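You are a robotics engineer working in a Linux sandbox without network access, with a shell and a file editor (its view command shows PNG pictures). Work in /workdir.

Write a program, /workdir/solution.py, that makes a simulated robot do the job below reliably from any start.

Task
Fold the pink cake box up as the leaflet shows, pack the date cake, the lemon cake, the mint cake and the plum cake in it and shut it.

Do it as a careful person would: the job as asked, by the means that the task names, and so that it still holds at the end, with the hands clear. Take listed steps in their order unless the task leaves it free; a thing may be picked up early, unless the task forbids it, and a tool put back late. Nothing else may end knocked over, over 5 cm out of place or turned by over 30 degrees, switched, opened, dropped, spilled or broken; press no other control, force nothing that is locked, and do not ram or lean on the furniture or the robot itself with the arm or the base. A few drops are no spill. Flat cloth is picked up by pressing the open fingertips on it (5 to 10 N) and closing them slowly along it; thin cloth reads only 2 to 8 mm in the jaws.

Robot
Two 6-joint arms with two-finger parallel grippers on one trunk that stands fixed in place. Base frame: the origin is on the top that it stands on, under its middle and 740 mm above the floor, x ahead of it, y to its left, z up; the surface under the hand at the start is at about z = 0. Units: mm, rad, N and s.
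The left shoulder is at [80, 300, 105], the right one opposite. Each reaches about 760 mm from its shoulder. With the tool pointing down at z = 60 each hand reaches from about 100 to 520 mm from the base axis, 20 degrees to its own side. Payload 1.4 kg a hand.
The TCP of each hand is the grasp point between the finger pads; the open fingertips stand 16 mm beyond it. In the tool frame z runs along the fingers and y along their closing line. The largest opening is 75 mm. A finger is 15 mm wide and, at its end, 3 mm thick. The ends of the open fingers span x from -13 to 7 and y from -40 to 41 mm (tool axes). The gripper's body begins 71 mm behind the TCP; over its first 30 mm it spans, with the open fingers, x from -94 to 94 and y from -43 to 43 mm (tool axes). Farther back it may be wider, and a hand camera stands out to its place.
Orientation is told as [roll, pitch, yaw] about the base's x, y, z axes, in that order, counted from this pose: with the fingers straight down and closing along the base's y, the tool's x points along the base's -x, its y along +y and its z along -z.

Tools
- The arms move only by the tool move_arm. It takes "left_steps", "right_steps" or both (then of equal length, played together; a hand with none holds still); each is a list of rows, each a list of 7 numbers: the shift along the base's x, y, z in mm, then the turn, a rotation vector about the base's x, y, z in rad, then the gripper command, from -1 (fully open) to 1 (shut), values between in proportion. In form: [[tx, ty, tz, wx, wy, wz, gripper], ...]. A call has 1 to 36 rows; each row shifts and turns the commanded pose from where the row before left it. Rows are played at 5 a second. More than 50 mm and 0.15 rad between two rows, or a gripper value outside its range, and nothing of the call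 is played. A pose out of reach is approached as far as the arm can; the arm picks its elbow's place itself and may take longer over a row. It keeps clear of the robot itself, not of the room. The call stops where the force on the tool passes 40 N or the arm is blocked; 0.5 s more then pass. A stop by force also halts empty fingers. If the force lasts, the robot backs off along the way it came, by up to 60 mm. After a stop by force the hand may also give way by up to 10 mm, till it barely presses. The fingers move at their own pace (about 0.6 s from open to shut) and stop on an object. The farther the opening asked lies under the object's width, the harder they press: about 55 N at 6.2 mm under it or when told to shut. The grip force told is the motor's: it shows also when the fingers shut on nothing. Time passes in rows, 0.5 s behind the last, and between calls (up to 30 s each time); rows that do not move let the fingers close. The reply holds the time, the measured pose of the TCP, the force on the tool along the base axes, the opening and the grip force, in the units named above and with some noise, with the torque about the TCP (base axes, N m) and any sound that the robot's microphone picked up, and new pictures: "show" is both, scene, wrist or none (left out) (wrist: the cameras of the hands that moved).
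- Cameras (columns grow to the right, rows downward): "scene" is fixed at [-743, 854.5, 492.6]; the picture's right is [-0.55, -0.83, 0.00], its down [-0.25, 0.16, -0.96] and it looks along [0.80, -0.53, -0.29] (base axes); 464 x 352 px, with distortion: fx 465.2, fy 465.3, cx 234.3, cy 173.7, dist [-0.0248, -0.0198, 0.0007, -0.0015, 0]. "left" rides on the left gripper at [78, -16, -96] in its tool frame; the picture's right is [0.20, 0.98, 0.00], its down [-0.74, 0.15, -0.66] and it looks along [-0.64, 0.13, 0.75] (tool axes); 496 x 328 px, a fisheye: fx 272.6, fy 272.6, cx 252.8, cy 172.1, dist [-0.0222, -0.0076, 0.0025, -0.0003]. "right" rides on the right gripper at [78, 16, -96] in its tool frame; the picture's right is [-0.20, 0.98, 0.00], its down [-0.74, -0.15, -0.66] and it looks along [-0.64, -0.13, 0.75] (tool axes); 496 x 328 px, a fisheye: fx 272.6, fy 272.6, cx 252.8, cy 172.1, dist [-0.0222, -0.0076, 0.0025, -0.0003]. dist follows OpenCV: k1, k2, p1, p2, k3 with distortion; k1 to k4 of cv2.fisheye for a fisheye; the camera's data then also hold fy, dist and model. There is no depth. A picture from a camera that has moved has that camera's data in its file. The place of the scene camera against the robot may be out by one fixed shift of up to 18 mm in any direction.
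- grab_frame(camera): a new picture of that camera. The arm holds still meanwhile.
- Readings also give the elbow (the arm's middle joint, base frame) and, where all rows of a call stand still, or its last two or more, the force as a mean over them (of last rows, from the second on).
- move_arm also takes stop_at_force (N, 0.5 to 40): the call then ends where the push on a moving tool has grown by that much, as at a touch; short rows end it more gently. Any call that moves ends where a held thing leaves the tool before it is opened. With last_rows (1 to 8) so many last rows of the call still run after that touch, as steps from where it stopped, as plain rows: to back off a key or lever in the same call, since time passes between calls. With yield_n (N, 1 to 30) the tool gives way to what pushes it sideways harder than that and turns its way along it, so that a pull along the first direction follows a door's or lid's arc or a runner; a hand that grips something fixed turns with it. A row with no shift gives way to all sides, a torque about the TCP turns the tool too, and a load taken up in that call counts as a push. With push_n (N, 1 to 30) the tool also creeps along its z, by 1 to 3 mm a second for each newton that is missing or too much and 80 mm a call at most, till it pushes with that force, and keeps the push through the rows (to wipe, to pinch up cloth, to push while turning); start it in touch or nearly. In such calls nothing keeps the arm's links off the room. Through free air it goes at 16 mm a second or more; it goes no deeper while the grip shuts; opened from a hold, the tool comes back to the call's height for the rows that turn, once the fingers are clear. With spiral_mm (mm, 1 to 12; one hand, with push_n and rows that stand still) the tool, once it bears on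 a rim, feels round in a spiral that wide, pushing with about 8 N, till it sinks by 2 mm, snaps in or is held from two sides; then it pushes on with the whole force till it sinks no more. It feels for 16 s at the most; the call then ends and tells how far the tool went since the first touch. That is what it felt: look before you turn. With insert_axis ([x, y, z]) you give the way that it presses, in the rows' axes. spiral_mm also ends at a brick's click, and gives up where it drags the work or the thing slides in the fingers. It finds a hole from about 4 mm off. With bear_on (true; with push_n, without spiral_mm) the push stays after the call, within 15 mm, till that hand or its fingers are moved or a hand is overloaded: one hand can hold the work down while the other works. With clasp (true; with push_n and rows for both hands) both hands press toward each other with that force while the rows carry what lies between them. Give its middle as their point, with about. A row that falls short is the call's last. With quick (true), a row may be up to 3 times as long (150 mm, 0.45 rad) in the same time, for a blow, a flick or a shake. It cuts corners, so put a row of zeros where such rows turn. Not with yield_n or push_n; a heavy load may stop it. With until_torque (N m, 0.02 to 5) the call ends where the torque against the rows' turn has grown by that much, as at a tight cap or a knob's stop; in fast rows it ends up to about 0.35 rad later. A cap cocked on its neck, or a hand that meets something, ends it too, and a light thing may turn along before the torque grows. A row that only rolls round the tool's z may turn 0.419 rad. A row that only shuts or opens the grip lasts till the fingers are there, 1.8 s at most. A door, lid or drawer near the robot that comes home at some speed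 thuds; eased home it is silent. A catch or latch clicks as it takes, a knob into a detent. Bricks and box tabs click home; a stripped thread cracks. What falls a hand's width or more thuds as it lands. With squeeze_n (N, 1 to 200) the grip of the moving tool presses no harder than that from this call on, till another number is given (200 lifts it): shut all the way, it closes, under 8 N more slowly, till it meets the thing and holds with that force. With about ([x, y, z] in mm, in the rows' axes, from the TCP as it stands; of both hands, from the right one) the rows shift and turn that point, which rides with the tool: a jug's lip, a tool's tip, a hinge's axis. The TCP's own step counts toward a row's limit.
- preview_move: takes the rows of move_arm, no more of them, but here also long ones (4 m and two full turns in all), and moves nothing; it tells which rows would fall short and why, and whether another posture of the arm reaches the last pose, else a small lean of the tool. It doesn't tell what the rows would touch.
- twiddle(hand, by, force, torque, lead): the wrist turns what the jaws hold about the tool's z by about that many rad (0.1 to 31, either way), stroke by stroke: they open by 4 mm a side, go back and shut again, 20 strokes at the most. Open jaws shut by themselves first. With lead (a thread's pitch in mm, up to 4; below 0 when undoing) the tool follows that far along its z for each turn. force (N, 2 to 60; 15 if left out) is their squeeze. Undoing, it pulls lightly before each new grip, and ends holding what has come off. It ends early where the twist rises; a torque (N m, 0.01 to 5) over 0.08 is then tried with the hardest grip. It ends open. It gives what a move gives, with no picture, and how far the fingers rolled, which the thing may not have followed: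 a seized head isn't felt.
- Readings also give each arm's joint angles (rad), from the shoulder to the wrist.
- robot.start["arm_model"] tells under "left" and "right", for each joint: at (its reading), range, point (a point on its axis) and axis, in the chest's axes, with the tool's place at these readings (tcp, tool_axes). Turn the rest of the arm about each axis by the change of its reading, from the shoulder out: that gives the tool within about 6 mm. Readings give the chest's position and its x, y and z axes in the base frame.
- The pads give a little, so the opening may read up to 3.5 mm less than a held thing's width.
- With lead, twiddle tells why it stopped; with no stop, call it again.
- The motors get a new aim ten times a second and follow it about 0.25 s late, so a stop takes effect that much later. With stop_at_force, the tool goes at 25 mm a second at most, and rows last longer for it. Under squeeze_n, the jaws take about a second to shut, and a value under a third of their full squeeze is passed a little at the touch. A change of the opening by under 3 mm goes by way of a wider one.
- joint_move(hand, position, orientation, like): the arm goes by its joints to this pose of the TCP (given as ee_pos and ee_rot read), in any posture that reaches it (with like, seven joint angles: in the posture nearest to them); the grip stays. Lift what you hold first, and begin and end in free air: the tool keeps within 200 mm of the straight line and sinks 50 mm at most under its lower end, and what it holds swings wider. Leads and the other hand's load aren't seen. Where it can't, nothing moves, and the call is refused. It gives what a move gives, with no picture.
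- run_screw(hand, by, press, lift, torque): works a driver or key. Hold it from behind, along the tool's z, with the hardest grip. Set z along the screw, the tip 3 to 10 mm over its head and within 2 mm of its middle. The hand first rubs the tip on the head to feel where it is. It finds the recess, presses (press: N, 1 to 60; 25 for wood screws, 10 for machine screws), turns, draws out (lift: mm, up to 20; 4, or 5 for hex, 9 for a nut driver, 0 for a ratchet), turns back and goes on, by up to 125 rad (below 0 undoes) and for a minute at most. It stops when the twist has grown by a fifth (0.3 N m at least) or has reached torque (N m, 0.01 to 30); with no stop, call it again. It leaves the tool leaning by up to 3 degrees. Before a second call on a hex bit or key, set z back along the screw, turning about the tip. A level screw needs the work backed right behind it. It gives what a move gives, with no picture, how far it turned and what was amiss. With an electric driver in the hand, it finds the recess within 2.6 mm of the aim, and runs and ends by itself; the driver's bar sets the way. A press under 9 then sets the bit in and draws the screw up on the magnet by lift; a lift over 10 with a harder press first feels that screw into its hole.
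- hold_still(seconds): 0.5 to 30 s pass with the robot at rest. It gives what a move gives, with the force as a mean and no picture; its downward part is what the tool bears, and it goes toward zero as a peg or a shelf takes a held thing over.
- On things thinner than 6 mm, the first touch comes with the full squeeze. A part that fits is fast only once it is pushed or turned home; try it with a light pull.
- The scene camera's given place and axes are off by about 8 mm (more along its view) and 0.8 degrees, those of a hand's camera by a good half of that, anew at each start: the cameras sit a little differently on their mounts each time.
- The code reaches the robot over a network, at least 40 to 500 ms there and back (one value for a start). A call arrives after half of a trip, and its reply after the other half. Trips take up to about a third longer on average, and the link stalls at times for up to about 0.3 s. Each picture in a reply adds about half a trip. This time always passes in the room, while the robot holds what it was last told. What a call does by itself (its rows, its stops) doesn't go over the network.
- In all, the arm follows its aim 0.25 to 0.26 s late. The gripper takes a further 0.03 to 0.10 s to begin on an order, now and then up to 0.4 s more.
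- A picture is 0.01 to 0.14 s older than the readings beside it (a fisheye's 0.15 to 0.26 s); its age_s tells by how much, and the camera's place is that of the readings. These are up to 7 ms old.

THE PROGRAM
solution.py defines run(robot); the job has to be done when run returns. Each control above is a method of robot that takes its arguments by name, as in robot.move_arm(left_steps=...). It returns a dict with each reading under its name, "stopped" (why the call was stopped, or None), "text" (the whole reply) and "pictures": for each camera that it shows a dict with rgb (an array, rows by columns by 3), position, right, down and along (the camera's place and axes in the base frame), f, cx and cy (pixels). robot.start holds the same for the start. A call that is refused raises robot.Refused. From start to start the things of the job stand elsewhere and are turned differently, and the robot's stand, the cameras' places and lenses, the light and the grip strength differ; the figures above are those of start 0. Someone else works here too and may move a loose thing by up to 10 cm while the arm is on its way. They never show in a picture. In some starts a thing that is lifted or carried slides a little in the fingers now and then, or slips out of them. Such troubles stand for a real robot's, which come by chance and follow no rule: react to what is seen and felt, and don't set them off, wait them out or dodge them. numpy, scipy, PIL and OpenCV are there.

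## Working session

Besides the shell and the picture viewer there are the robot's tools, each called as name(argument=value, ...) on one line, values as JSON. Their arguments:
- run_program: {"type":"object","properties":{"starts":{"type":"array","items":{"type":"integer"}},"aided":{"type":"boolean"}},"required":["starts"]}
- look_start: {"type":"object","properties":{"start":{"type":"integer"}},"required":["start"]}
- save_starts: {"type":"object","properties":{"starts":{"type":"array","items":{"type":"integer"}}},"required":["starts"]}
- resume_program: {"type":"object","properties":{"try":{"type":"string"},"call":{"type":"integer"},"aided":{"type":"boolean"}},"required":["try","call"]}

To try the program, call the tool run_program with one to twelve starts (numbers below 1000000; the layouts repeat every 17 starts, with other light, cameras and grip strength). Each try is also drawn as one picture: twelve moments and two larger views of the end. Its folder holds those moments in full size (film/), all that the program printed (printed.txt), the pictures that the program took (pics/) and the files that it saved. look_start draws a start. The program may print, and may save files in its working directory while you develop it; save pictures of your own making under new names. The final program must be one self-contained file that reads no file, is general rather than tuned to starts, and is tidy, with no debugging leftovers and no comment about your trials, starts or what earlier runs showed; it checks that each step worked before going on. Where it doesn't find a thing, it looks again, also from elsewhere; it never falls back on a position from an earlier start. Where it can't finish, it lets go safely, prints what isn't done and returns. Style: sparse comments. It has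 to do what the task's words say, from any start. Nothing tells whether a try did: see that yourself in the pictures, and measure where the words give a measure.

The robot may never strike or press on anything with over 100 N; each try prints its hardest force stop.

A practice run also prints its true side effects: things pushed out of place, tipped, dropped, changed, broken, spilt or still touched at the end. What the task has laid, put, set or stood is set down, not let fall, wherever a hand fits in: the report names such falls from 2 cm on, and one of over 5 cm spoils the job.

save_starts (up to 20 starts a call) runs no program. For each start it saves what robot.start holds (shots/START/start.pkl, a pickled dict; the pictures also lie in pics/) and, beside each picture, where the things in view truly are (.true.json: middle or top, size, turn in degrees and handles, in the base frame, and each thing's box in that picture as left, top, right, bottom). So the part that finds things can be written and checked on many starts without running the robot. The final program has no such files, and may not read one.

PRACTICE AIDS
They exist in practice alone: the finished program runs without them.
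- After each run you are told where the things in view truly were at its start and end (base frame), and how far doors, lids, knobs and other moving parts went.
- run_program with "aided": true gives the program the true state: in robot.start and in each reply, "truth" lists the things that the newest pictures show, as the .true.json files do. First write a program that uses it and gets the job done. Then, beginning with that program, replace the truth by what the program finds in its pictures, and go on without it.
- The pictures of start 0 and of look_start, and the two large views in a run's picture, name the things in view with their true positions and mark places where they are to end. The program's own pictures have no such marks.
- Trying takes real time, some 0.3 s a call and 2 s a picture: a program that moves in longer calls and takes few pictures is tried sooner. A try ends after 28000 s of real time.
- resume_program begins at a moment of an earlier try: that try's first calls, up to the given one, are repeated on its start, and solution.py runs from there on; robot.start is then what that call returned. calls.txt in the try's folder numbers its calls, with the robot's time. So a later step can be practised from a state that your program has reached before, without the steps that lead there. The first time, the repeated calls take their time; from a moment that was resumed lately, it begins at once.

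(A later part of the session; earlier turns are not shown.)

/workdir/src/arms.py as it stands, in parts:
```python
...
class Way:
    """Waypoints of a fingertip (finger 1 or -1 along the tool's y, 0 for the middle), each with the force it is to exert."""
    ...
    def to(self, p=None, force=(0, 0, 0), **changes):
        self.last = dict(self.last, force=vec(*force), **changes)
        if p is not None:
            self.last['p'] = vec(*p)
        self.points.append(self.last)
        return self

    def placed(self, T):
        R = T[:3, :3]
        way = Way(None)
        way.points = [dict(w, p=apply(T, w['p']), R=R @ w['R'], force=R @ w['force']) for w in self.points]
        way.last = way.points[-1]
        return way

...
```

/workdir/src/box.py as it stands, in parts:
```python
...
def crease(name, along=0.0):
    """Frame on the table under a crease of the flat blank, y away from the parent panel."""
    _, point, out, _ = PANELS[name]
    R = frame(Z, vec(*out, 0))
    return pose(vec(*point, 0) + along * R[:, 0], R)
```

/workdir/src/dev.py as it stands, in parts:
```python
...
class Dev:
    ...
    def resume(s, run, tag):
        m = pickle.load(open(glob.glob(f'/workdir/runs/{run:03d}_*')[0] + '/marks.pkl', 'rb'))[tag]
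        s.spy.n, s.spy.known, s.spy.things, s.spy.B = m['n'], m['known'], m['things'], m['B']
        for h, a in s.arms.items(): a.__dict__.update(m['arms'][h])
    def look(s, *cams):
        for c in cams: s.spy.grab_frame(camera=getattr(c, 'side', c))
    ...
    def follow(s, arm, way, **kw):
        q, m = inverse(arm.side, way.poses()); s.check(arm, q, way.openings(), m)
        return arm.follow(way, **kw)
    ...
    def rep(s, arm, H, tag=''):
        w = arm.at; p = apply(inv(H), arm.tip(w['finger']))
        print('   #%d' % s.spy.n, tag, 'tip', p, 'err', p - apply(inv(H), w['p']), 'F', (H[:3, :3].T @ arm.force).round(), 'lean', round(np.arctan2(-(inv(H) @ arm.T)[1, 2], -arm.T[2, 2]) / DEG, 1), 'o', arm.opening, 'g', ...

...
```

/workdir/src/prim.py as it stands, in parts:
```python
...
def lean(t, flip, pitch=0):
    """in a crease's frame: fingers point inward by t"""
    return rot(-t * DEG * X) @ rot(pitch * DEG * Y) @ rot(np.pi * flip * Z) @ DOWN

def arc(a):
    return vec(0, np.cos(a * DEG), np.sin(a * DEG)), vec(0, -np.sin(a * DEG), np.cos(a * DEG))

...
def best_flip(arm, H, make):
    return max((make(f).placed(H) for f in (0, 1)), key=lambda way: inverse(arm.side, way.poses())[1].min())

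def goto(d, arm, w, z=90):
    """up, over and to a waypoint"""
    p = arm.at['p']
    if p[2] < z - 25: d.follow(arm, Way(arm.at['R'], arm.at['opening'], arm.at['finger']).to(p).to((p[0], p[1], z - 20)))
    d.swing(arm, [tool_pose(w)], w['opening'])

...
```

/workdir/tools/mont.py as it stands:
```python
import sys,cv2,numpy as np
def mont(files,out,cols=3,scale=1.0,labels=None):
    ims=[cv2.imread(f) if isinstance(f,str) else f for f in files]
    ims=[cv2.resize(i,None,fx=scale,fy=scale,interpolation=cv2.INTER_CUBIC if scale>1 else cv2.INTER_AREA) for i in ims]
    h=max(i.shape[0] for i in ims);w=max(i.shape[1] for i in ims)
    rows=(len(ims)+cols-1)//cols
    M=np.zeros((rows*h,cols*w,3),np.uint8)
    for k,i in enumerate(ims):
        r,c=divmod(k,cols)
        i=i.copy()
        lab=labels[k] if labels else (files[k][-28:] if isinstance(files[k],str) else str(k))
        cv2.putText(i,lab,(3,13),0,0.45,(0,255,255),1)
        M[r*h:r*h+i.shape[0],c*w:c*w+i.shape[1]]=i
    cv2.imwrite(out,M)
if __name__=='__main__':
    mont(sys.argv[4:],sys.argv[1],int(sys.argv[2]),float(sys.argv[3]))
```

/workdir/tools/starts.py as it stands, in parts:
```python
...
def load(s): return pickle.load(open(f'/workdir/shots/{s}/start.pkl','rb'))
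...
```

```bash
cd /workdir && cat src/arms.py src/room.py
```

```text
TIP = vec(-3, 0, 16)
WIDE = 75.0


class Trouble(Exception):
    """A step did not go as planned."""


class Way:
    """Waypoints of a fingertip (finger 1 or -1 along the tool's y, 0 for the middle), each with the force it is to exert."""

    def __init__(self, R, opening=0.0, finger=0):
        self.points = []
        self.last = dict(R=R, opening=opening, finger=finger, shut=False, speed=30.0)

    def to(self, p=None, force=(0, 0, 0), **changes):
        self.last = dict(self.last, force=vec(*force), **changes)
        if p is not None:
            self.last['p'] = vec(*p)
        self.points.append(self.last)
        return self

    def placed(self, T):
        R = T[:3, :3]
        way = Way(None)
        way.points = [dict(w, p=apply(T, w['p']), R=R @ w['R'], force=R @ w['force']) for w in self.points]
        way.last = way.points[-1]
        return way

    def poses(self):
        return np.array([tool_pose(w) for w in self.points])

    def openings(self):
        return np.array([w['opening'] for w in self.points])


def tool_pose(w):
    return pose(w['p'] - w['R'] @ (TIP + Y * w['finger'] * w['opening'] / 2), w['R'])


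def waypoint(T, opening, finger=0):
    return Way(T[:3, :3], opening, finger).to(apply(T, TIP + Y * finger * opening / 2)).last


def row_between(A, B):
    return np.r_[B[:3, 3] - A[:3, 3], rotvec(B[:3, :3] @ A[:3, :3].T)]


class Arm:
    """One soft arm: keeps track of its commanded pose and leads it so that the fingertip goes where it should."""

    def __init__(self, robot, side):
        self.robot, self.side, self.reply = robot, side, robot.start
        self.command = self.T
        self.lead = np.zeros(6)
        self.asked = self.opening
        self.at = waypoint(self.T, self.opening)

    @property
    def T(self):
        return read_pose(self.reply, self.side)

    @property
    def q(self):
        return inverse(self.side, self.T)[0]

    @property
    def opening(self):
        return self.reply[self.side + '_opening']

    @property
    def force(self):
        return -vec(*self.reply[self.side + '_ft_force'])

    def tip(self, finger=0):
        return apply(self.T, TIP + Y * finger * self.opening / 2)

    def follow(self, way, **options):
        fine = []
        for w in way.points:
            a = dict(waypoint(tool_pose(self.at), self.at['opening'], w['finger']), force=self.at['force'])
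            turn = rotvec(w['R'] @ a['R'].T)
            n = int(max(norm(w['p'] - a['p']) / w['speed'], norm(turn) / 0.13, norm(w['force'] - a['force']) / 6,
                        abs(w['opening'] - a['opening']) / 20)) + 1
            for s in np.arange(1, n + 1) / n:
                fine.append(dict(w, R=rot(s * turn) @ a['R'], **{k: a[k] + s * (w[k] - a[k]) for k in ('p', 'opening', 'force')}))
            self.at = w
        q = inverse(self.side, np.array([tool_pose(w) for w in fine]))[0]
        J = jacobian(self.side, q, np.array([w['p'] for w in fine]))[..., :3]
        load = dot(J, np.array([w['force'] for w in fine])[:, None]) / STIFFNESS
        return self.play(q, load, [0 if w['shut'] else w['opening'] for w in fine], **options)

    def swing(self, postures, opening, **options):
        """Straight in joint space through the postures."""
        q = [inverse(self.side, tool_pose(self.at))[0], *postures]
        self.at = waypoint(forward(self.side, q[-1])[0], opening)
        return self.play(np.array(q[1:]), np.zeros((len(postures), 6)), [opening] * len(postures), **options)

    def play(self, postures, loads, openings, **options):
        rows, commands = [], [self.command]
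        before, aim = self.q, inverse(self.side, self.command)[0]
        for q, load, opening in zip(postures, loads, openings):
            self.lead = np.clip(self.lead + (q - before) * 3, -FRICTION_LAG, FRICTION_LAG)
            goal = np.clip(q + load + self.lead, Q_LO + 0.01, Q_HI - 0.01)
            goal[2] = max(goal[2], 0.36)
            if abs(opening - self.asked) > 3.3 or opening in (0, WIDE):
                self.asked = opening
            n = 1
            while True:
                chain = [commands[-1], *forward(self.side, np.linspace(aim, goal, n + 1)[1:])[0]]
                steps = np.array([row_between(A, B) for A, B in zip(chain, chain[1:])])
                excess = max(norm(steps[:, :3]).max() / 46, norm(steps[:, 3:]).max() / 0.147)
                if excess <= 1:
                    break
                n = max(n + 1, int(n * excess))
            rows += [[*map(float, step), float(np.clip(1 - 2 * self.asked / WIDE, -1, 1))] for step in steps]
            commands += chain[1:]
            before, aim = q, goal
        for i in range(0, len(rows), 36):
            start = self.T
            self.reply = self.robot.move_arm(**{self.side + '_steps': rows[i:i + 36]}, **options)
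            if self.reply['stopped']:
                self.command, self.at, self.lead = self.T, waypoint(self.T, self.opening), np.zeros(6)
                raise Trouble(f'the {self.side} arm was stopped: {self.reply["stopped"]}')
            self.track(commands[i], commands[min(i + 36, len(rows))], start)
        return self.reply

    def track(self, first, last, start):
        """The robot may have dropped a loaded command before the call; the motors' torque tells."""
        wrench = np.r_[self.force, -1000 * vec(*self.reply[self.side + '_moment'])]
        felt = forward(self.side, self.q + jacobian(self.side, self.q) @ wrench / STIFFNESS)[0][:3, 3]
        dropped = pose(last[:3, 3] - first[:3, 3] + start[:3, 3], last[:3, :3] @ first[:3, :3].T @ start[:3, :3])
        self.command = dropped if norm(felt - last[:3, 3]) > 18 + norm(felt - dropped[:3, 3]) else last


# Spheres that cover the hand (x, y, z, radius in the tool's frame; last column: which finger it rides on)
HAND_SPHERES = np.array(
    [(x, f * y, z, r, f) for f in (1, -1) for x, y, z, r in (
        (-3, 2, 11, 5), (-8, 3, -1, 10), (-4, 6, -20, 11), (-28, 5, -22, 12), (-4, 9, -44, 14), (-52, 7, -48, 15))]
    + [(x, y, -80, 26, 0) for x in (-12, -72) for y in (-22, 22)]
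    + [(-44, 0, -125, 38, 0), (20, 0, -108, 12, 0), (48, 0, -102, 14, 0)], float)
ARM_RADII = vec(34, 34, 34, 46, 42, 32, 32, 42, 40, 38)
RADII = np.r_[HAND_SPHERES[:, 3], 19, ARM_RADII]
FINGERS = 12


def spheres(side, q, opening):
    """Middles of the spheres that cover an arm; the first FINGERS of them are the fingers."""
    T, points, axes = forward(side, q)
    local = np.vstack([HAND_SPHERES, (78, -16 * SIGN[side], -96, 0, 0)])
    local = local[:, :3] + Y * local[:, 4:] * np.asarray(opening, float)[..., None, None] / 2
    _, shoulder, elbow, wrist, hand, _ = np.moveaxis(points, -2, 0)
    fore = (wrist - elbow) / np.hypot(FORE, FORE_RISE)
    knee = elbow + 60 * fore + 45 * np.cross(fore, axes[..., 1, :])
    links = ([shoulder + s * (elbow - shoulder) for s in (0.3, 0.52, 0.74, 1)] + [knee + s * (wrist - knee) for s in (0, 0.35, 0.65, 1)]
             + [hand, hand + 55 * SIGN[side] * axes[..., 4, :]])
    return np.concatenate([local @ np.swapaxes(T[..., :3, :3], -1, -2) + T[..., None, :3, 3], np.stack(links, -2)], -2)


def from_segment(p, a, b):
    s = np.clip(dot(p - a, b - a) / dot(b - a, b - a), 0, 1)
    return norm(p - a - s[..., None] * (b - a))


def from_block(p, low, high):
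    d = np.maximum(low - p, p - high)
    return norm(np.maximum(d, 0)) + np.minimum(d.max(-1), 0)


def from_stand(p):
    """Distance from the mast and the arms' feet."""
    parts = [from_segment(p, vec(0, 0, 0), vec(0, 0, 60)) - 46, from_segment(p, vec(0, 0, 60), vec(-230, 0, 700)) - 28]
    return np.min(parts + [from_segment(p, foot * (1, 1, 0), foot) - 46 for foot in FOOT.values()], 0)


LEAFLET = vec(210, 96.5, 265)


def from_leaflet(p, T):
    x, y, z = np.moveaxis(apply(inv(T), p), -1, 0)
    section = np.stack([np.abs(y), z], -1)
    d = from_segment(section, vec(LEAFLET[1], 0), vec(0, LEAFLET[2])) * np.sign(section @ (1 / LEAFLET[1:]) - 1)
    d = np.stack([d, np.abs(x) - LEAFLET[0]], -1)
    return norm(np.maximum(d, 0)) + np.minimum(d.max(-1), 0)


def from_panels(p, angles, names):
    """Distance of points in the box's frame from the named panels."""
    frames = panel_frames(angles)
    d = np.full(p.shape[:-1], np.inf)
    for name in names:
        outline = np.array(PANELS[name][3])
        d = np.minimum(d, from_block(apply(inv(frames[name]), p), vec(*outline.min(0), 0), vec(*outline.max(0), CARD)))
    return d


def between_arms(a, b):
    return (norm(a[..., :, None, :] - b[..., None, :, :]) - RADII[:, None] - RADII).min((-1, -2))
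```

```bash
cd /workdir && cat src/dev.py src/prim.py src/t1.py; cat tools/b.sh tools/o.sh tools/lib.py tools/starts.py; cat old/src1/prim.py
```

```text
import pickle, glob, os, traceback
np.set_printoptions(precision=1, suppress=True, linewidth=170)
NAMES = {'right side': 'side+', 'left side': 'side-', 'right front ear': 'fear+', 'left front ear': 'fear-', 'right back ear': 'bear+', 'left back ear': 'bear-', 'front wall': 'front', 'wall top': 'top', 'inner wall': 'inner', 'back wall': 'back', 'lid': 'lid', 'right lid wing': 'wing+', 'left lid wing': 'wing-', 'tuck flap': 'tuck'}

def tool(p, az, tilt=0.0, roll=0.0):
    return pose(p, rot(az * DEG * Z) @ rot(-tilt * DEG * Y) @ rot(roll * DEG * Z) @ DOWN)

class Spy:
    """wraps the robot: logs calls, keeps the truth"""
    def __init__(s, robot):
        s.robot = robot; s.start = robot.start; s.Refused = robot.Refused
        s.n = 0; s.log = []; s.known = {}; s.things = {}; s.B = None; s.marks = {}
        s.see(s.start)
    def __getattr__(s, name):
        def call(**kw):
            r = getattr(s.robot, name)(**kw); s.n += 1
            s.log.append(dict(r, n=s.n, call=name))
            extra = [l for l in r['text'].split('\n') if not l.startswith(('right_', 'left_', 'chest', 'time', 'left joints', 'right joints', 'stops so far'))]
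            if extra and not r.get('pictures'): print('   #%d' % s.n, *[e[:200] for e in extra])
            if r.get('pictures'): s.see(r)
            return r
        return call
    def see(s, r):
        o = []
        for t in r.get('truth', []):
            s.things[t['name']] = t
            if t['name'] == 'pink cake box':
                s.B = flat(*t['centre'][:2], (t['yaw'] - 90) * DEG); o.insert(0, f"box {t['centre']} {t['yaw']} tilt {t.get('tilt')}")
            elif 'now' in t:
                k = NAMES.get(t['name'][14:], t['name'])
                if abs(t['now'] - s.known.get(k, 0)) > 0.9: o.append(f"{k}:{t['now']:.0f}")
                s.known[k] = t['now']
        if o: print('   #%d truth' % s.n, ', '.join(o))

class Dev:
    def __init__(s, robot):
        s.spy = Spy(robot)
        s.L, s.R = Arm(s.spy, 'left'), Arm(s.spy, 'right'); s.arms = {'left': s.L, 'right': s.R}
    B = property(lambda s: s.spy.B)
    known = property(lambda s: s.spy.known)
    def mark(s, tag):
        print('MARK', tag, s.spy.n)
        s.spy.marks[tag] = dict(n=s.spy.n, known=dict(s.known), things=dict(s.spy.things), B=s.B, arms={h: {k: v for k, v in a.__dict__.items() if k != 'robot'} for h, a in s.arms.items()})
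    def resume(s, run, tag):
        m = pickle.load(open(glob.glob(f'/workdir/runs/{run:03d}_*')[0] + '/marks.pkl', 'rb'))[tag]
        s.spy.n, s.spy.known, s.spy.things, s.spy.B = m['n'], m['known'], m['things'], m['B']
        for h, a in s.arms.items(): a.__dict__.update(m['arms'][h])
    def look(s, *cams):
        for c in cams: s.spy.grab_frame(camera=getattr(c, 'side', c))
    def check(s, arm, q, o, m=0):
        other = s.R if arm is s.L else s.L
        P = spheres(arm.side, q, o); out = {'reach': np.min(m) * 100 + 8, 'arm': between_arms(P, spheres(other.side, other.q, other.opening)).min(), 'stand': (from_stand(P) - RADII)[..., :-10].min(), 'table': (P[..., 2] - RADII)[..., FINGERS:].min()}
        t = s.spy.things.get('cake box leaflet')
        if t: out['leaflet'] = (from_leaflet(P, flat(*t['centre'][:2], t['yaw'] * DEG)) - RADII).min()
        bad = {k: round(v) for k, v in out.items() if v < 8}
        if bad: print('   NEAR', arm.side, bad)
    def follow(s, arm, way, **kw):
        q, m = inverse(arm.side, way.poses()); s.check(arm, q, way.openings(), m)
        return arm.follow(way, **kw)
    def swing(s, arm, Ts, o):
        q, m = inverse(arm.side, np.array(Ts)); qs = [arm.q, *q]
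        s.check(arm, np.vstack([np.linspace(a, b, 12) for a, b in zip(qs, qs[1:])]), o, m)
        return arm.swing(list(q), o)
    def rep(s, arm, H, tag=''):
        w = arm.at; p = apply(inv(H), arm.tip(w['finger']))
        print('   #%d' % s.spy.n, tag, 'tip', p, 'err', p - apply(inv(H), w['p']), 'F', (H[:3, :3].T @ arm.force).round(), 'lean', round(np.arctan2(-(inv(H) @ arm.T)[1, 2], -arm.T[2, 2]) / DEG, 1), 'o', arm.opening, 'g', arm.reply[arm.side + '_grip_force'])

def run(robot):
    d = Dev(robot)
    try: main(d)
    except Exception: print(traceback.format_exc()[-1200:])
    finally:
        pickle.dump(d.spy.log, open('log.pkl', 'wb')); pickle.dump(d.spy.marks, open('marks.pkl', 'wb')); print(' ' * 3000)

TORQUE = 130.0

def lean(t, flip, pitch=0):
    """in a crease's frame: fingers point inward by t"""
    return rot(-t * DEG * X) @ rot(pitch * DEG * Y) @ rot(np.pi * flip * Z) @ DOWN

def arc(a):
    return vec(0, np.cos(a * DEG), np.sin(a * DEG)), vec(0, -np.sin(a * DEG), np.cos(a * DEG))

def lift_way(w, t, flip, top=45, push=6.0, pitch=0):
    way = Way(lean(t, flip, pitch), 75, 1 - 2 * flip).to((0, w + 9, 70)).to((0, w + 9, 8)).to((0, w + 8, 0), (0, 0, -3), speed=8)
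    way.to((0, w, 0), (0, -3, -2)).to((0, w, 0), (0, -push - 2, -2))
    for a in np.linspace(0, top, 6):
        out, up = arc(a)
        way.to(w * out, TORQUE / w * up - push * out, speed=max(8, w / 6))
    way.to(w * out, 0.5 * TORQUE / w * up).to((w + 12) * out)
    return way

def sweep_way(w, a0, t, flip, top=140, pitch=0, depth=14):
    way = Way(lean(t, flip, pitch), 40, 1 - 2 * flip)
    down = lambda t: vec(0, -np.sin(t * DEG), -np.cos(t * DEG))
    edge = w * arc(a0)[0]
    h0 = min(depth, (edge[2] - 1.5 * np.sin(t * DEG)) / np.cos(t * DEG))
    start = edge + h0 * down(t)
    way.to((0, edge[1] + 12, max(70, edge[2] + 15))).to((0, edge[1] + 10, start[2] + 6)).to((0, edge[1] + 8, start[2]), speed=8).to(start)
    for a in np.linspace(a0, top, int((top - a0) / 11) + 2):
        out, up = arc(a)
        k = np.interp(a, [50, 110], [t, min(t, 15)])
        h = np.interp(a + k, [50, 80], [h0, depth])
        p = w * out + (h * down(k) if a + k < 90 else -h * out) - 1.5 * up + 1.5 * Z
        r = w if a + k < 90 else w - h
        way.to(p, TORQUE * (0.8 + a / 300) / r * up - np.interp(a + k, [50, 80], [150 / w, 0]) * out, R=lean(k, flip, pitch), speed=max(10, w / 5))
    return way

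def back_way(arm, H, w, a1, a2, depth=14):
    way = Way(H[:3, :3].T @ arm.at['R'], arm.at['opening'], arm.at['finger'])
    for a in np.linspace(a1, a2, 5)[1:]:
        out, up = arc(a)
        way.to((w - depth) * out - 1.5 * up + 1.5 * Z, TORQUE / (w - depth) * up * (a - a2) / (a1 - a2), speed=15)
    return way.to(way.last['p'] * (1, 0, 0) + (0, max(0, w * out[1]) + 8, w + 25), speed=30).placed(H)

def best_flip(arm, H, make):
    return max((make(f).placed(H) for f in (0, 1)), key=lambda way: inverse(arm.side, way.poses())[1].min())

def goto(d, arm, w, z=90):
    """up, over and to a waypoint"""
    p = arm.at['p']
    if p[2] < z - 25: d.follow(arm, Way(arm.at['R'], arm.at['opening'], arm.at['finger']).to(p).to((p[0], p[1], z - 20)))
    d.swing(arm, [tool_pose(w)], w['opening'])

def pin(d, arm, p, tilt, az=None, F=18, roll=0, o=40, side_tilt=0):
    p = apply(d.B, p); v = p - FOOT[arm.side]
    az = np.arctan2(v[1], v[0]) / DEG if az is None else az
    way = Way(tool(p, az, tilt, roll)[:3, :3], o).to(p + 70 * Z).to(p + 6 * Z).to(p, (0, 0, -3), speed=8).to(p, (0, 0, -F))
    goto(d, arm, way.points[0]); d.follow(arm, way); d.rep(arm, d.B, 'pin')

def unpin(d, arm):
    w = arm.at
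    d.follow(arm, Way(w['R'], w['opening']).to(w['p']).to(w['p'] + 75 * Z))

def fold(d, arm, name, w, t=30, top=140, along=0, hold=6, pitch=0, tl=10):
    for i in range(3):
        H = d.B @ crease(name, along)
        a0 = d.known.get(name, 0)
        if a0 > 7: break
        way = best_flip(arm, H, lambda f: lift_way(w, tl, f, pitch=pitch))
        goto(d, arm, way.points[0]); d.follow(arm, way); d.look(arm)
    H = d.B @ crease(name, along)
    way = best_flip(arm, H, lambda f: sweep_way(w, d.known.get(name, 0), t, f, top, pitch=pitch))
    goto(d, arm, way.points[0], 0); d.follow(arm, way); d.rep(arm, H, 'swept'); d.look(arm)
    if hold: d.spy.hold_still(seconds=hold)
    d.follow(arm, back_way(arm, H, w, top, 0.5 * top)); d.look(arm)

def stepwise(d, arm, way, H, first=0):
    for i, w in enumerate(way.points):
        if i < first: continue
        one = Way(None); one.points = way.points[:i + 1] if i == first else [w]
        d.follow(arm, one); d.rep(arm, H, str((H[:3, :3].T @ w['force']).round()))

def main(d):
    L, R = d.L, d.R
    d.resume(22, 'pin')
    for t in 6, 20:
        H = d.B @ crease('side+')
        way = best_flip(L, H, lambda f: lift_way(48, t, f))
        goto(d, L, way.points[0]); stepwise(d, L, way, H, 1); d.look(L)
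#!/bin/bash
cd /workdir; cat $(for f in $(cat src/LIB) dev "$@"; do echo src/$f.py; done) > solution.py; python3 -m py_compile solution.py
#!/bin/bash
# print output of last run, montage of pictures
cd /workdir; R=$(ls -d runs/* | sort -V | tail -1); echo $R; date +%H:%M; cut -c1-${W:-190} $R/printed.txt | grep -v '^ *$' | tail -${N:-70}
python3 tools/mont.py view/a.png ${1:-4} ${2:-1} $(ls $R/pics/*.png | grep -v /000_ | tail -${3:-16}) 
import sys,pickle,glob,json,os
sys.path.insert(0,'/workdir/tools')
from mont import mont
import starts
for _f in open('/workdir/src/LIB').read().split(): exec(compile(open(f'/workdir/src/{_f}.py').read(),_f+'.py','exec'))
np.set_printoptions(precision=2,suppress=True,linewidth=170)
def rundir(n=None):
    return sorted(glob.glob('/workdir/runs/*' if n is None else f'/workdir/runs/{int(n):03d}_*'),key=lambda s:int(os.path.basename(s).split('_')[0]))[-1]
def log(n=None): return pickle.load(open(rundir(n)+'/log.pkl','rb'))
def bgr(a): return np.ascontiguousarray(a[...,::-1])
import json,pickle,sys
def truth(s):
    T={}
    for c in ['scene','left','right']:
        for t in json.load(open(f'/workdir/shots/{s}/pics/000_{c}.true.json'))['things']: T[t['name']]=t
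    return T
def load(s): return pickle.load(open(f'/workdir/shots/{s}/start.pkl','rb'))
if __name__=='__main__':
  for s in map(int,sys.argv[1:]):
    T=truth(s); d=load(s)
    print(s,s%17,d['left_ee_pos'],d['right_ee_pos'],d['pictures']['scene']['position'],end=' ')
    for n in ['pink cake box','cake box leaflet','plum cake']:
        t=T.get(n)
        if t: print(n[:4],t.get('centre',t.get('top'))[:2],t['yaw'],t['size'] if n[0]=='p' else '',end=' ')
    print()

def G(o): return float(np.clip(1 - o / 37.5, -1, 1))
def lean(t, flip):
    return rot(-t * DEG * X) @ rot(np.pi * flip * Z) @ DOWN
def pick_flip(H, h=L, t=-30):
    return max((0, 1), key=lambda f: min(inverse(h, H @ at_tip([0, 0, 3], lean(k, f)))[1] for k in (0, t)))
def rep(d, H, r, h=L):
    T = inv(H) @ read_pose(r, h); o = r[h + '_opening'] / 2
    print('  ', d.n, 'lean', round(np.arctan2(-T[1, 2], -T[2, 2]) / DEG), apply(T, [[-3, -o, 16], [-3, o, 16]]).ravel(), 'F', (H[:3, :3].T @ r[h + '_ft_force']).round(), 'o', 2 * o, 'g', r[h + '_grip_force'])
    return r

def pinch(d, H, w, a0, F=27, sq=9, tmax=49, h=L, gap=6):
    f = pick_flip(H, h); sg = 1 - 2 * f
    yp = max(-30, w * np.cos(a0 * DEG) + 1.5 + gap - 75)
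    def P(t, o, F=0, z=3.0):
        p = vec(0, yp, z)
        return loaded(h, H @ at_tip(p, lean(-t, f), -sg * o / 2), -F * Z, apply(H, p))
    E = lambda a, r=w: vec(-yp + r * np.cos(a * DEG) + 1.5 * np.sin(a * DEG), r * np.sin(a * DEG) - 1.5 - 1.5 * np.cos(a * DEG))
    t0 = -3 if a0 < 20 else 0
    h0 = E(a0) @ vec(-np.sin(t0 * DEG), np.cos(t0 * DEG))
    A = np.arange(a0, 135, 1.0); e = np.array([E(a) for a in A]); n = np.linalg.norm(e, axis=1)
    ts = (np.arctan2(e[:, 1], e[:, 0]) - np.arcsin(np.minimum(1, h0 / n))) / DEG
    O = lambda t: np.interp(t, np.maximum.accumulate(ts), np.sqrt(np.maximum(n * n - h0 * h0, 400)))
    d.jgo(h, P(t0, 75, 0, 60), g=-1, squeeze_n=200)
    rep(d, H, d.go(h, [P(t0, 75, 0, 10), P(t0, 75, 8, 4), P(t0, 75, F)], step=12), h)
    rep(d, H, d.play({h: [P(t0, O(t0), F)] * 4}, {h: 1}, squeeze_n=sq), h)
    r = rep(d, H, d.go(h, [P(t, O(t), F) for t in np.linspace(t0, tmax, 8)[1:]], step=45, ang=.145), h)
    for i in range(2):
        r = rep(d, H, d.play({h: d.line(h, P(tmax, r[h + '_opening'], F)) * 1}, show='wrist' if i else None), h)
    o = r[h + '_opening']
    if o < 30 and r[h + '_grip_force'] > 4: d.rec(d.robot.hold_still(seconds=6))
    os = np.linspace(o, 75, 8)[1:]
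    d.play({h: [P(t, k, F) for t, k in zip(np.linspace(tmax, 0, 8)[1:], os)] + [P(0, 75, F / 2), P(0, 75, 0, 6)]}, {h: [G(k + 12) for k in os]})
    return d.go(h, P(0, 75, 0, 60), show='wrist')
```

View /workdir/start0/pics/000_scene.png

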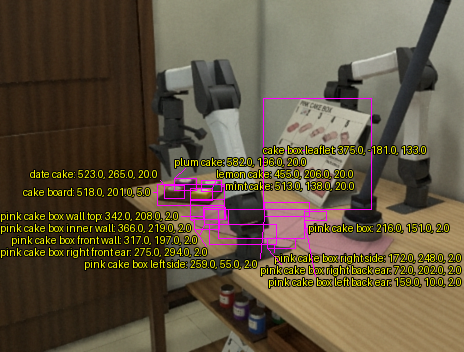

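```bash
cd /workdir && ls runs/003_start0/pics runs/020_start1/pics runs/017_start1/pics; ls view; cat shots/1/pics/000_scene.true.json | python3 -c "
import json,sys
d=json.load(sys.stdin)
for t in d['things']: print(t)
print({k:v for k,v in d.items() if k!='things'})"
```

```text
runs/003_start0/pics:
000_left.json
000_left.png
000_right.json
000_right.png
000_scene.json
000_scene.png
007_left.json
007_left.png
009_left.json
009_left.png
011_left.json
011_left.png
013_left.json
013_left.png
016_left.json
016_left.png
018_left.json
018_left.png
019_left.json
019_left.png
019_scene.json
019_scene.png

runs/017_start1/pics:
000_left.json
000_left.png
000_right.json
000_right.png
000_scene.json
000_scene.png
010_left.json
010_left.png
013_left.json
013_left.png
016_right.json
016_right.png
016_scene.json
016_scene.png
018_left.json
018_left.png
019_left.json
019_left.png
022_left.json
022_left.png
026_left.json
026_left.png
029_left.json
029_left.png
030_left.json
030_left.png
033_left.json
033_left.png
035_left.json
035_left.png
038_left.json
038_left.png
039_left.json
039_left.png
042_left.json
042_left.png
044_left.json
044_left.png
047_left.json
047_left.png
050_left.json
050_left.png

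runs/020_start1/pics:
000_left.json
000_left.png
000_right.json
000_right.png
000_scene.json
000_scene.png
007_left.json
007_left.png
011_left.json
011_left.png
018_left.json
018_left.png
021_left.json
021_left.png
029_left.json
029_left.png
031_left.json
031_left.png
039_left.json
039_left.png
043_left.json
043_left.png
051_left.json
051_left.png
055_left.json
055_left.png
063_left.json
063_left.png
067_left.json
067_left.png
074_left.json
074_left.png
078_left.json
078_left.png
085_left.json
085_left.png
089_left.json
089_left.png
a.png
b.png
{'name': 'pink cake box', 'centre': [316.0, 192.0, 2.0], 'size': [163.0, 173.0, 3.0], 'yaw': 103.0, 'tilt': 0, 'foot_top_z': [0.0, 3.0], 'box': [231, 204, 296, 221]}
{'name': 'date cake', 'centre': [674.0, 112.0, 20.0], 'size': [52.0, 52.0, 22.0], 'yaw': 104.0, 'tilt': 0, 'foot_top_z': [9.0, 31.0], 'box': [197, 185, 214, 193]}
{'name': 'pink cake box inside', 'top': [314.0, 192.0, 3.0], 'size': [136.0, 136.0], 'yaw': 103.0}
{'name': 'lemon cake', 'centre': [659.0, 201.0, 20.0], 'size': [52.0, 52.0, 22.0], 'yaw': 100.0, 'tilt': 0, 'foot_top_z': [9.0, 31.0], 'box': [183, 189, 201, 198]}
{'name': 'mint cake', 'centre': [570.0, 185.0, 20.0], 'size': [52.0, 52.0, 22.0], 'yaw': 104.0, 'tilt': 0, 'foot_top_z': [9.0, 31.0], 'box': [203, 191, 220, 200]}
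{'name': 'plum cake', 'centre': [585.0, 97.0, 20.0], 'size': [52.0, 52.0, 22.0], 'yaw': 92.0, 'tilt': 0, 'foot_top_z': [9.0, 31.0], 'box': [215, 187, 233, 196]}
{'name': 'pink cake box right front ear', 'centre': [402.0, 320.0, 2.0], 'handles': [[425.0, 321.0, 2.0]], 'moves': 'turns', 'axis': [0.23, -0.97, 0.0], 'pivot': [373.0, 315.0, 2.0], 'now': -0.0, 'shut_open': [90.0, 0.0], 'box': [210, 213, 230, 219]}
{'name': 'pink cake box front wall', 'centre': [424.0, 217.0, 2.0], 'moves': 'turns', 'axis': [0.23, -0.97, 0.0], 'pivot': [400.0, 212.0, 2.0], 'now': -0.0, 'shut_open': [90.0, 0.0], 'box': [219, 203, 252, 214]}
{'name': 'pink cake box wall top', 'centre': [451.0, 223.0, 2.0], 'moves': 'turns', 'axis': [0.23, -0.97, 0.0], 'pivot': [447.0, 223.0, 2.0], 'now': -0.0, 'shut_open': [90.0, 0.0], 'box': [217, 203, 238, 213]}
{'name': 'pink cake box inner wall', 'centre': [477.0, 230.0, 2.0], 'handles': [[492.0, 233.0, 2.0]], 'moves': 'turns', 'axis': [0.23, -0.97, 0.0], 'pivot': [454.0, 224.0, 2.0], 'now': 0.0, 'shut_open': [90.0, 0.0], 'box': [205, 201, 237, 213]}
{'name': 'pink cake box right side', 'centre': [292.0, 295.0, 2.0], 'moves': 'turns', 'axis': [0.97, 0.23, 0.0], 'pivot': [298.0, 272.0, 2.0], 'now': 0.0, 'shut_open': [90.0, 0.0], 'box': [224, 214, 277, 225]}
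{'name': 'pink cake box left front ear', 'centre': [449.0, 115.0, 2.0], 'handles': [[469.0, 129.0, 2.0]], 'moves': 'turns', 'axis': [0.23, -0.97, 0.0], 'pivot': [421.0, 107.0, 2.0], 'now': -0.0, 'shut_open': [90.0, 0.0], 'box': [238, 200, 258, 204]}
{'name': 'pink cake box right back ear', 'centre': [185.0, 270.0, 2.0], 'handles': [[166.0, 261.0, 2.0]], 'moves': 'turns', 'axis': [-0.23, 0.97, 0.0], 'pivot': [211.0, 277.0, 2.0], 'now': 0.0, 'shut_open': [90.0, 0.0], 'box': [272, 221, 293, 227]}
{'name': 'pink cake box left side', 'centre': [340.0, 89.0, 2.0], 'moves': 'turns', 'axis': [-0.97, -0.23, 0.0], 'pivot': [334.0, 113.0, 2.0], 'now': 0.0, 'shut_open': [90.0, 0.0], 'box': [253, 201, 296, 209]}
{'name': 'cake box leaflet', 'centre': [601.0, -169.0, 133.0], 'size': [420.0, 193.0, 265.0], 'yaw': 166.0, 'tilt': 0, 'foot_top_z': [0.0, 265.0], 'box': [220, 122, 307, 197]}
{'name': 'pink cake box back wall', 'centre': [208.0, 167.0, 2.0], 'moves': 'turns', 'axis': [-0.23, 0.97, 0.0], 'pivot': [232.0, 173.0, 2.0], 'now': -0.0, 'shut_open': [90.0, 0.0], 'box': [278, 209, 302, 224]}
{'time_s': 0.0}
```

```bash
cd /workdir && python3 tools/mont.py view/a.png 3 1 $(ls runs/003_start0/pics/*.png | tail -9)
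```

```text
(no output)
```

View /workdir/view/a.png

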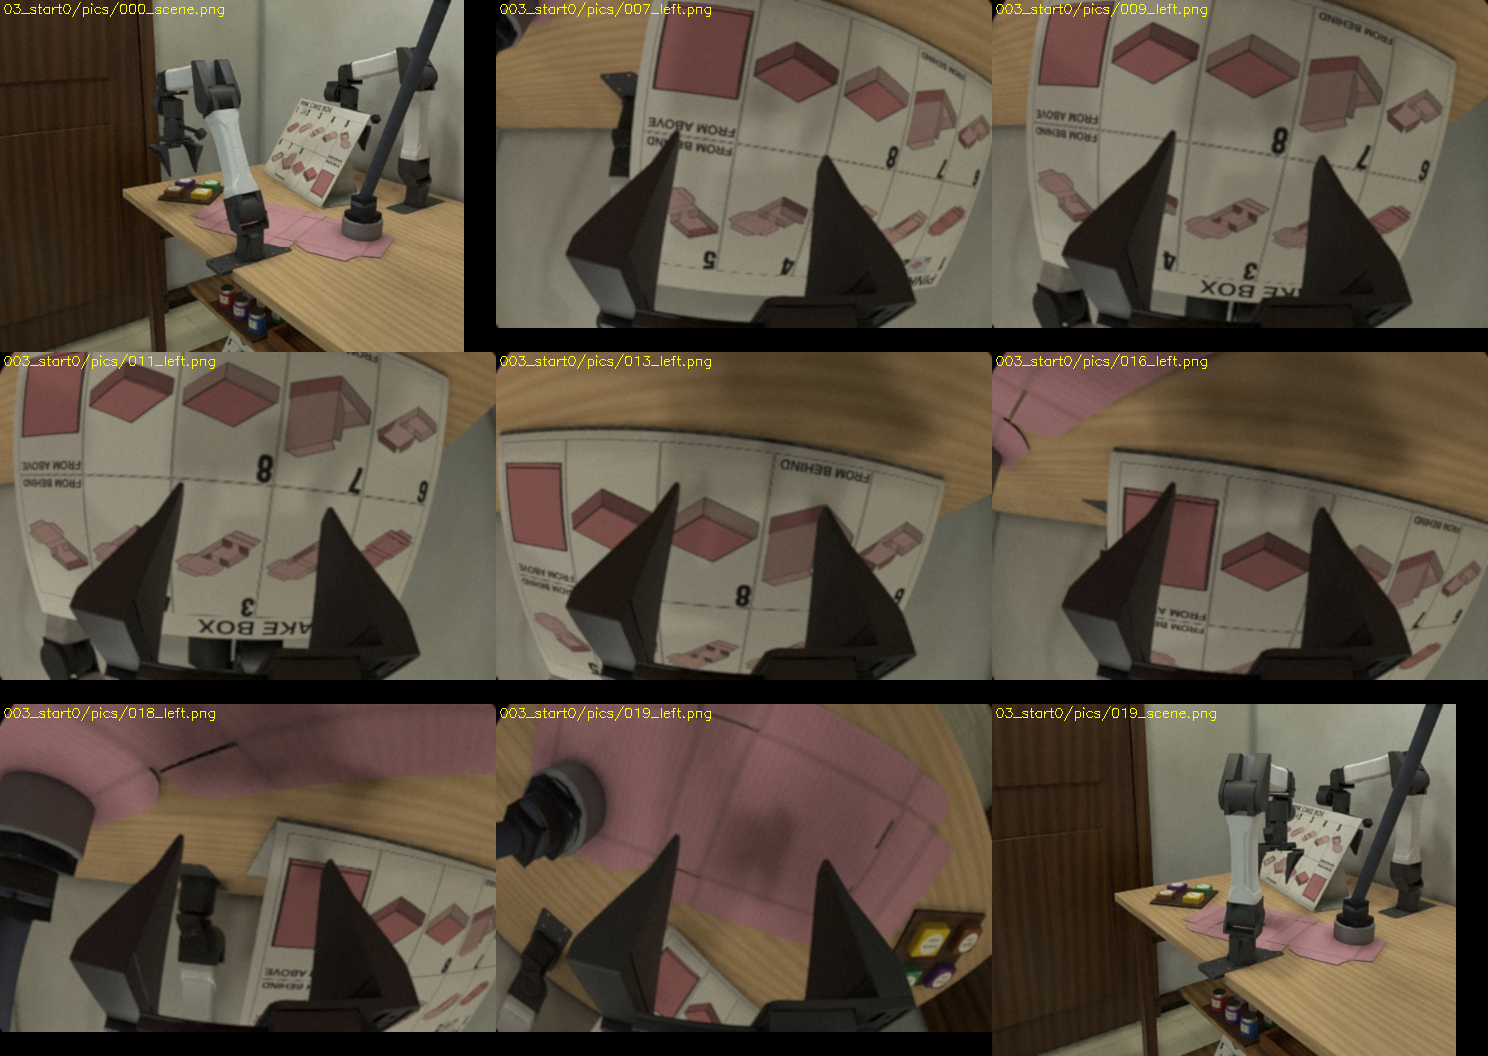

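```bash
cd /workdir && cut -c1-200 runs/023_start1/printed.txt | grep -v '^ *$'; echo; cut -c1-200 runs/020_start1/printed.txt | grep -v '^ *$' | head -50
```

```text
   #0 truth box [316.0, 192.0, 2.0] 103.0 tilt 0
   #5 [0. 0. 0.] tip [-1.5 58.   7.6] err [-1.5  1.  -0.4] F [-0.  1. -0.] lean 5.9 o 75.0 g 0.1
   #6 [ 0.  0. -3.] tip [-2.4 55.5 -0.6] err [-2.4 -0.5 -0.6] F [ 1. -2. -6.] lean 6.1 o 75.0 g 0.1
   #7 [ 0. -3. -2.] tip [-1.4 45.4 -0.3] err [-1.4 -2.6 -0.3] F [ 3. -3.  0.] lean 6.3 o 75.0 g 0.3
   #8 [ 0. -8. -2.] tip [-1.  44.4 -0.1] err [-1.  -3.6 -0.1] F [ 2. -7. -1.] lean 6.9 o 75.0 g 0.3
   #9 [ 0. -6.  3.] tip [-1.1 45.   0.3] err [-1.1 -3.   0.3] F [ 1. -3.  3.] lean 6.8 o 75.0 g 0.1
   #10 [ 0. -6.  2.] tip [-0.9 33.7  8.3] err [ -0.9 -13.7   0.8] F [ 1. -1.  3.] lean 9.4 o 75.0 g 0.0
   #11 [ 0. -7.  1.] tip [ 5.6 23.3 16.8] err [  5.6 -22.4   2. ] F [0. 0. 2.] lean 12.0 o 75.0 g 0.1
   #12 [-0. -7. -0.] tip [ 5.9 19.6 21.9] err [  5.9 -23.2   0.1] F [-1. -1.  0.] lean 12.2 o 75.0 g 0.0
   #13 [-0. -6. -1.] tip [ 4.9 12.8 27.3] err [  4.9 -26.1  -0.9] F [ 0. -0.  1.] lean 12.5 o 75.0 g 0.0
   #14 [ 0. -6. -2.] tip [ 5.5  7.8 32.8] err [  5.5 -26.1  -1.1] F [-0. -0.  1.] lean 12.5 o 75.0 g 0.0
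   #15 [-0. -1.  1.] tip [ 0.3 31.5 35.8] err [ 0.3 -2.4  1.9] F [-1.  1.  1.] lean 6.7 o 75.0 g 0.0
   #16 [0. 0. 0.] tip [ 0.7 43.1 43.6] err [0.7 0.6 1.2] F [0. 1. 2.] lean 5.9 o 75.0 g 0.1
   #17 truth box [316.0, 192.0, 2.0] 103.0 tilt 0
   #20 [0. 0. 0.] tip [-0.9 58.2  7.2] err [-0.9  1.2 -0.8] F [-0.  0. -1.] lean 20.2 o 75.0 g 0.1
   #21 [ 0.  0. -3.] tip [-2.  56.2  0.7] err [-2.   0.2  0.7] F [ 0. -2. -8.] lean 19.8 o 74.8 g 0.1
   #22 [ 0. -3. -2.] tip [-2.4 52.   0.9] err [-2.4  4.   0.9] F [-2. -6. -8.] lean 19.2 o 75.0 g 0.3
   #23 [ 0. -8. -2.] tip [-2.1 44.4  1.1] err [-2.1 -3.6  1.1] F [ -2. -10.  -6.] lean 20.8 o 75.0 g 0.2
   #24 [ 0. -6.  3.] tip [-2.3 45.4  1.2] err [-2.3 -2.6  1.2] F [ 1. -3. -0.] lean 20.7 o 75.0 g 0.2
   #25 [ 0. -6.  2.] tip [-1.  33.4 11.4] err [ -1.  -14.    3.9] F [0. 0. 1.] lean 23.7 o 75.0 g 0.1
   #26 [ 0. -7.  1.] tip [-0.3 25.3 20.3] err [ -0.3 -20.4   5.5] F [-1.  0.  1.] lean 25.6 o 75.0 g 0.1
   #27 [-0. -7. -0.] tip [ 0.6 21.5 26. ] err [  0.6 -21.3   4.3] F [ 0. -1.  1.] lean 25.6 o 75.0 g 0.0
   #28 [-0. -6. -1.] tip [-0.2 16.  31.5] err [ -0.2 -22.8   3.3] F [-1. -1.  2.] lean 25.6 o 75.0 g 0.1
   #29 [ 0. -6. -2.] tip [ 1.2 12.7 36. ] err [  1.2 -21.3   2. ] F [ 1. -0.  1.] lean 25.6 o 75.0 g 0.0
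   #30 [-0. -1.  1.] tip [ 0.8 30.2 36.5] err [ 0.8 -3.7  2.6] F [ 2.  1. -1.] lean 21.4 o 75.0 g 0.1
   #31 [0. 0. 0.] tip [ 0.3 42.2 43.2] err [ 0.3 -0.3  0.8] F [-0.  0.  1.] lean 20.3 o 75.0 g 0.1
   #32 truth box [316.0, 192.0, 2.0] 103.0 tilt 0

   #0 box [316.0, 192.0, 2.0] 103.0 tilt 0
== side+ 0.0
   2 lean 2 [  0.2 -15.7   1.    0.4  59.3  -1.1] F [-0. -1. 27.] o 75.0 g 0.1
   3 lean 2 [ -0.3 -14.6   1.   -0.   50.   -1.6] F [ 0.  1. 25.] o 64.7 g 10.5
   4 lean -46 [ -2.  -19.1   0.3  -2.6   4.5  24.6] F [-1. -0. 23.] o 33.9 g 0.0
   5 lean -46 [ -2.  -18.7   0.2  -2.1 -14.8   4.2] F [-2.  2. 21.] o 5.6 g 0.0
   #6 box [317.0, 194.0, 2.0] 103.0 tilt 0, side+:4
   6 lean -47 [ -2.1 -20.2  -1.3  -2.1 -20.2  -1.3] F [-0.  2. 26.] o 0.0 g 15.1
   #9 box [316.0, 194.0, 2.0] 103.0 tilt 0
== side+ 4.2
   11 lean 1 [  0.4 -15.2   1.1   0.4  59.8  -0.8] F [-1. -1. 26.] o 75.0 g 0.1
   12 lean 2 [ -0.3 -15.3   0.9  -0.1  48.7  -1.7] F [ 1. -1. 25.] o 64.1 g 6.4
   13 lean -49 [ -2.  -13.3   0.3  -2.   18.9  36.9] F [-2.  5. 19.] o 48.8 g 0.0
   14 lean -50 [ -1.8 -10.8   0.4  -1.8  17.5  33.9] F [-2.  6. 23.] o 43.8 g 6.7
   #15 box [317.0, 186.0, 2.0] 102.0 tilt 0, side+:54
   15 lean -50 [ -1.8 -11.    0.4  -1.8  17.1  34. ] F [-2.  6. 23.] o 43.8 g 6.1
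   #17 box [317.0, 186.0, 2.0] 102.0 tilt 0, side+:22
== side+ 21.5
   19 lean -2 [ -0.2 -16.5   0.3  -0.1  57.4   2.3] F [ 1. -1. 26.] o 73.9 g 0.1
   20 lean -1 [  0.7 -14.3   1.    0.5  45.2   2. ] F [ 0. -0. 24.] o 59.5 g 6.0
   21 lean -51 [-1.5 -6.8  0.6 -1.3 19.6 33.5] F [-3.  9. 22.] o 42.2 g 8.6
   22 lean -52 [-2.  -6.2  0.2 -1.5 19.8 33.3] F [-2.  8. 22.] o 42.1 g 9.2
   #23 box [318.0, 186.0, 2.0] 102.0 tilt 0, side+:77
   23 lean -52 [-2.  -6.2  0.3 -1.5 19.8 33.4] F [-2.  8. 21.] o 42.1 g 9.2
   #25 box [317.0, 183.0, 2.0] 102.0 tilt 0, side+:40
== side+ 40.0
   27 lean -2 [  0.3 -23.7   0.9   0.3  50.9   3.1] F [ 1.  1. 24.] o 74.6 g 0.2
   28 lean -1 [  0.2 -21.8   0.7  -0.3  35.2   1.5] F [ 0.  1. 26.] o 57.0 g 2.6
   29 lean -48 [ -1.1 -26.4  -0.2  -1.2 -13.6  14.1] F [-0.  4. 26.] o 19.2 g 0.0
   30 lean -49 [ -1.1 -22.3   1.1  -1.2 -16.1   8.4] F [-1.  3. 22.] o 9.6 g 9.6
   #31 box [317.0, 185.0, 2.0] 103.0 tilt 0, side+:144, bear+:-16, fear+:-16
   31 lean -50 [ -1.3 -22.7   0.2  -1.2 -16.3   7.8] F [-1.  6. 24.] o 9.9 g 10.8
   #34 box [317.0, 184.0, 2.0] 103.0 tilt 0, side+:85, bear+:-7, fear+:-7
== side- 0.0
   36 lean 1 [ -2.7  59.4  -1.4  -2.6 -15.    0.6] F [-0. -4. 24.] o 74.4 g 0.1
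37  l p [337.1  85.9  18.2] dp [0. 0. 0.] dq [-0.1  0.  -0.1  0.1 -0.  -0.1] F [0.1, 0.2, -0.6] o 65.7 stopped in row 4 (left hand): the force on the tool passed its limit at 40 N (the readings are fr
   37 lean 2 [ -0.4  50.9   1.   -0.3 -14.8   3.3] F [-0. -0. -1.] o 65.7 g 0.1
   38 lean -45 [ -1.3   4.8  21.6  -0.8 -18.6  -2. ] F [ 0. -1. 25.] o 33.3 g 0.1
   39 lean -45 [ -2.2 -10.5   5.4  -2.  -18.2  -2.3] F [-0. -0. 26.] o 10.9 g 0.1
   #40 box [319.0, 180.0, 2.0] 102.0 tilt 0, side-:1
   40 lean -46 [ -2.4 -18.2  -3.3  -2.4 -18.2  -3.3] F [-1.  2. 27.] o 0.0 g 27.8
   #43 box [319.0, 180.0, 2.0] 102.0 tilt 0
== side- 1.0
   45 lean 1 [ -4.5  61.4  -1.3  -4.6 -12.7   0.4] F [-0. -4. 25.] o 74.2 g 0.1
   46 lean 2 [ -5.   52.8  -1.4  -5.1 -10.4   0.3] F [-2. -1. 26.] o 63.2 g 7.3
   47 lean -33 [ 19.  -34.1  21.7  20.5 -60.8   4.7] F [-3. -1.  9.] o 31.7 g 0.0
   48 lean -33 [ 19.5 -47.   11.8  20.1 -58.9   4. ] F [-1.  1.  9.] o 14.3 g 0.1
   #49 box [305.0, 198.0, 2.0] 103.0 tilt 0
   49 lean -33 [ 19.5 -57.3   3.2  19.5 -57.3   3.2] F [-0.  2.  9.] o 0.0 g 19.7
   #52 box [301.0, 214.0, 2.0] 104.0 tilt 0
```

```bash
cd /workdir && cat > src/t1.py <<'EOF'

def main(d):
    L, R = d.L, d.R
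    d.resume(22, 'pin')
    d.follow(R, Way(R.at['R'], R.at['opening']).to(R.at['p'], (0, 0, -24)))
    for t, push, o in (6, 10, 75), (6, 14, 75), (0, 10, 75), (20, 10, 75), (20, 10, 0), (-8, 10, 75):
        print('==', t, push, o)
        H = d.B @ crease('side+')
        w = 48
        def make(flip):
            way = Way(lean(t, flip), o, 1 - 2 * flip).to((0, w + 12, 30)).to((0, w + 12, 8)).to((0, w + 10, 0), (0, 0, -3), speed=8)
            return way.to((0, w, 0), (0, -3, -2)).to((0, w, 0), (0, -push, -2))
        way = best_flip(L, H, make)
        goto(d, L, way.points[0], 0); d.follow(L, way); d.rep(L, H, 'push')
        out, up = arc(14)
        go = lambda *a, **k: Way(H[:3, :3].T @ L.at['R'], o, L.at['finger']).to(*a, **k)
        d.follow(L, go(w * out, 2 * up - push * out, speed=8).placed(H), show='wrist'); d.rep(L, H, 'up')
        d.spy.hold_still(seconds=3); d.look(L)
        d.follow(L, go(w * out, 2 * up).to((0, w + 14, 30)).placed(H), show='wrist')
EOF
tools/b.sh prim t1
```

```text
(no output)
```

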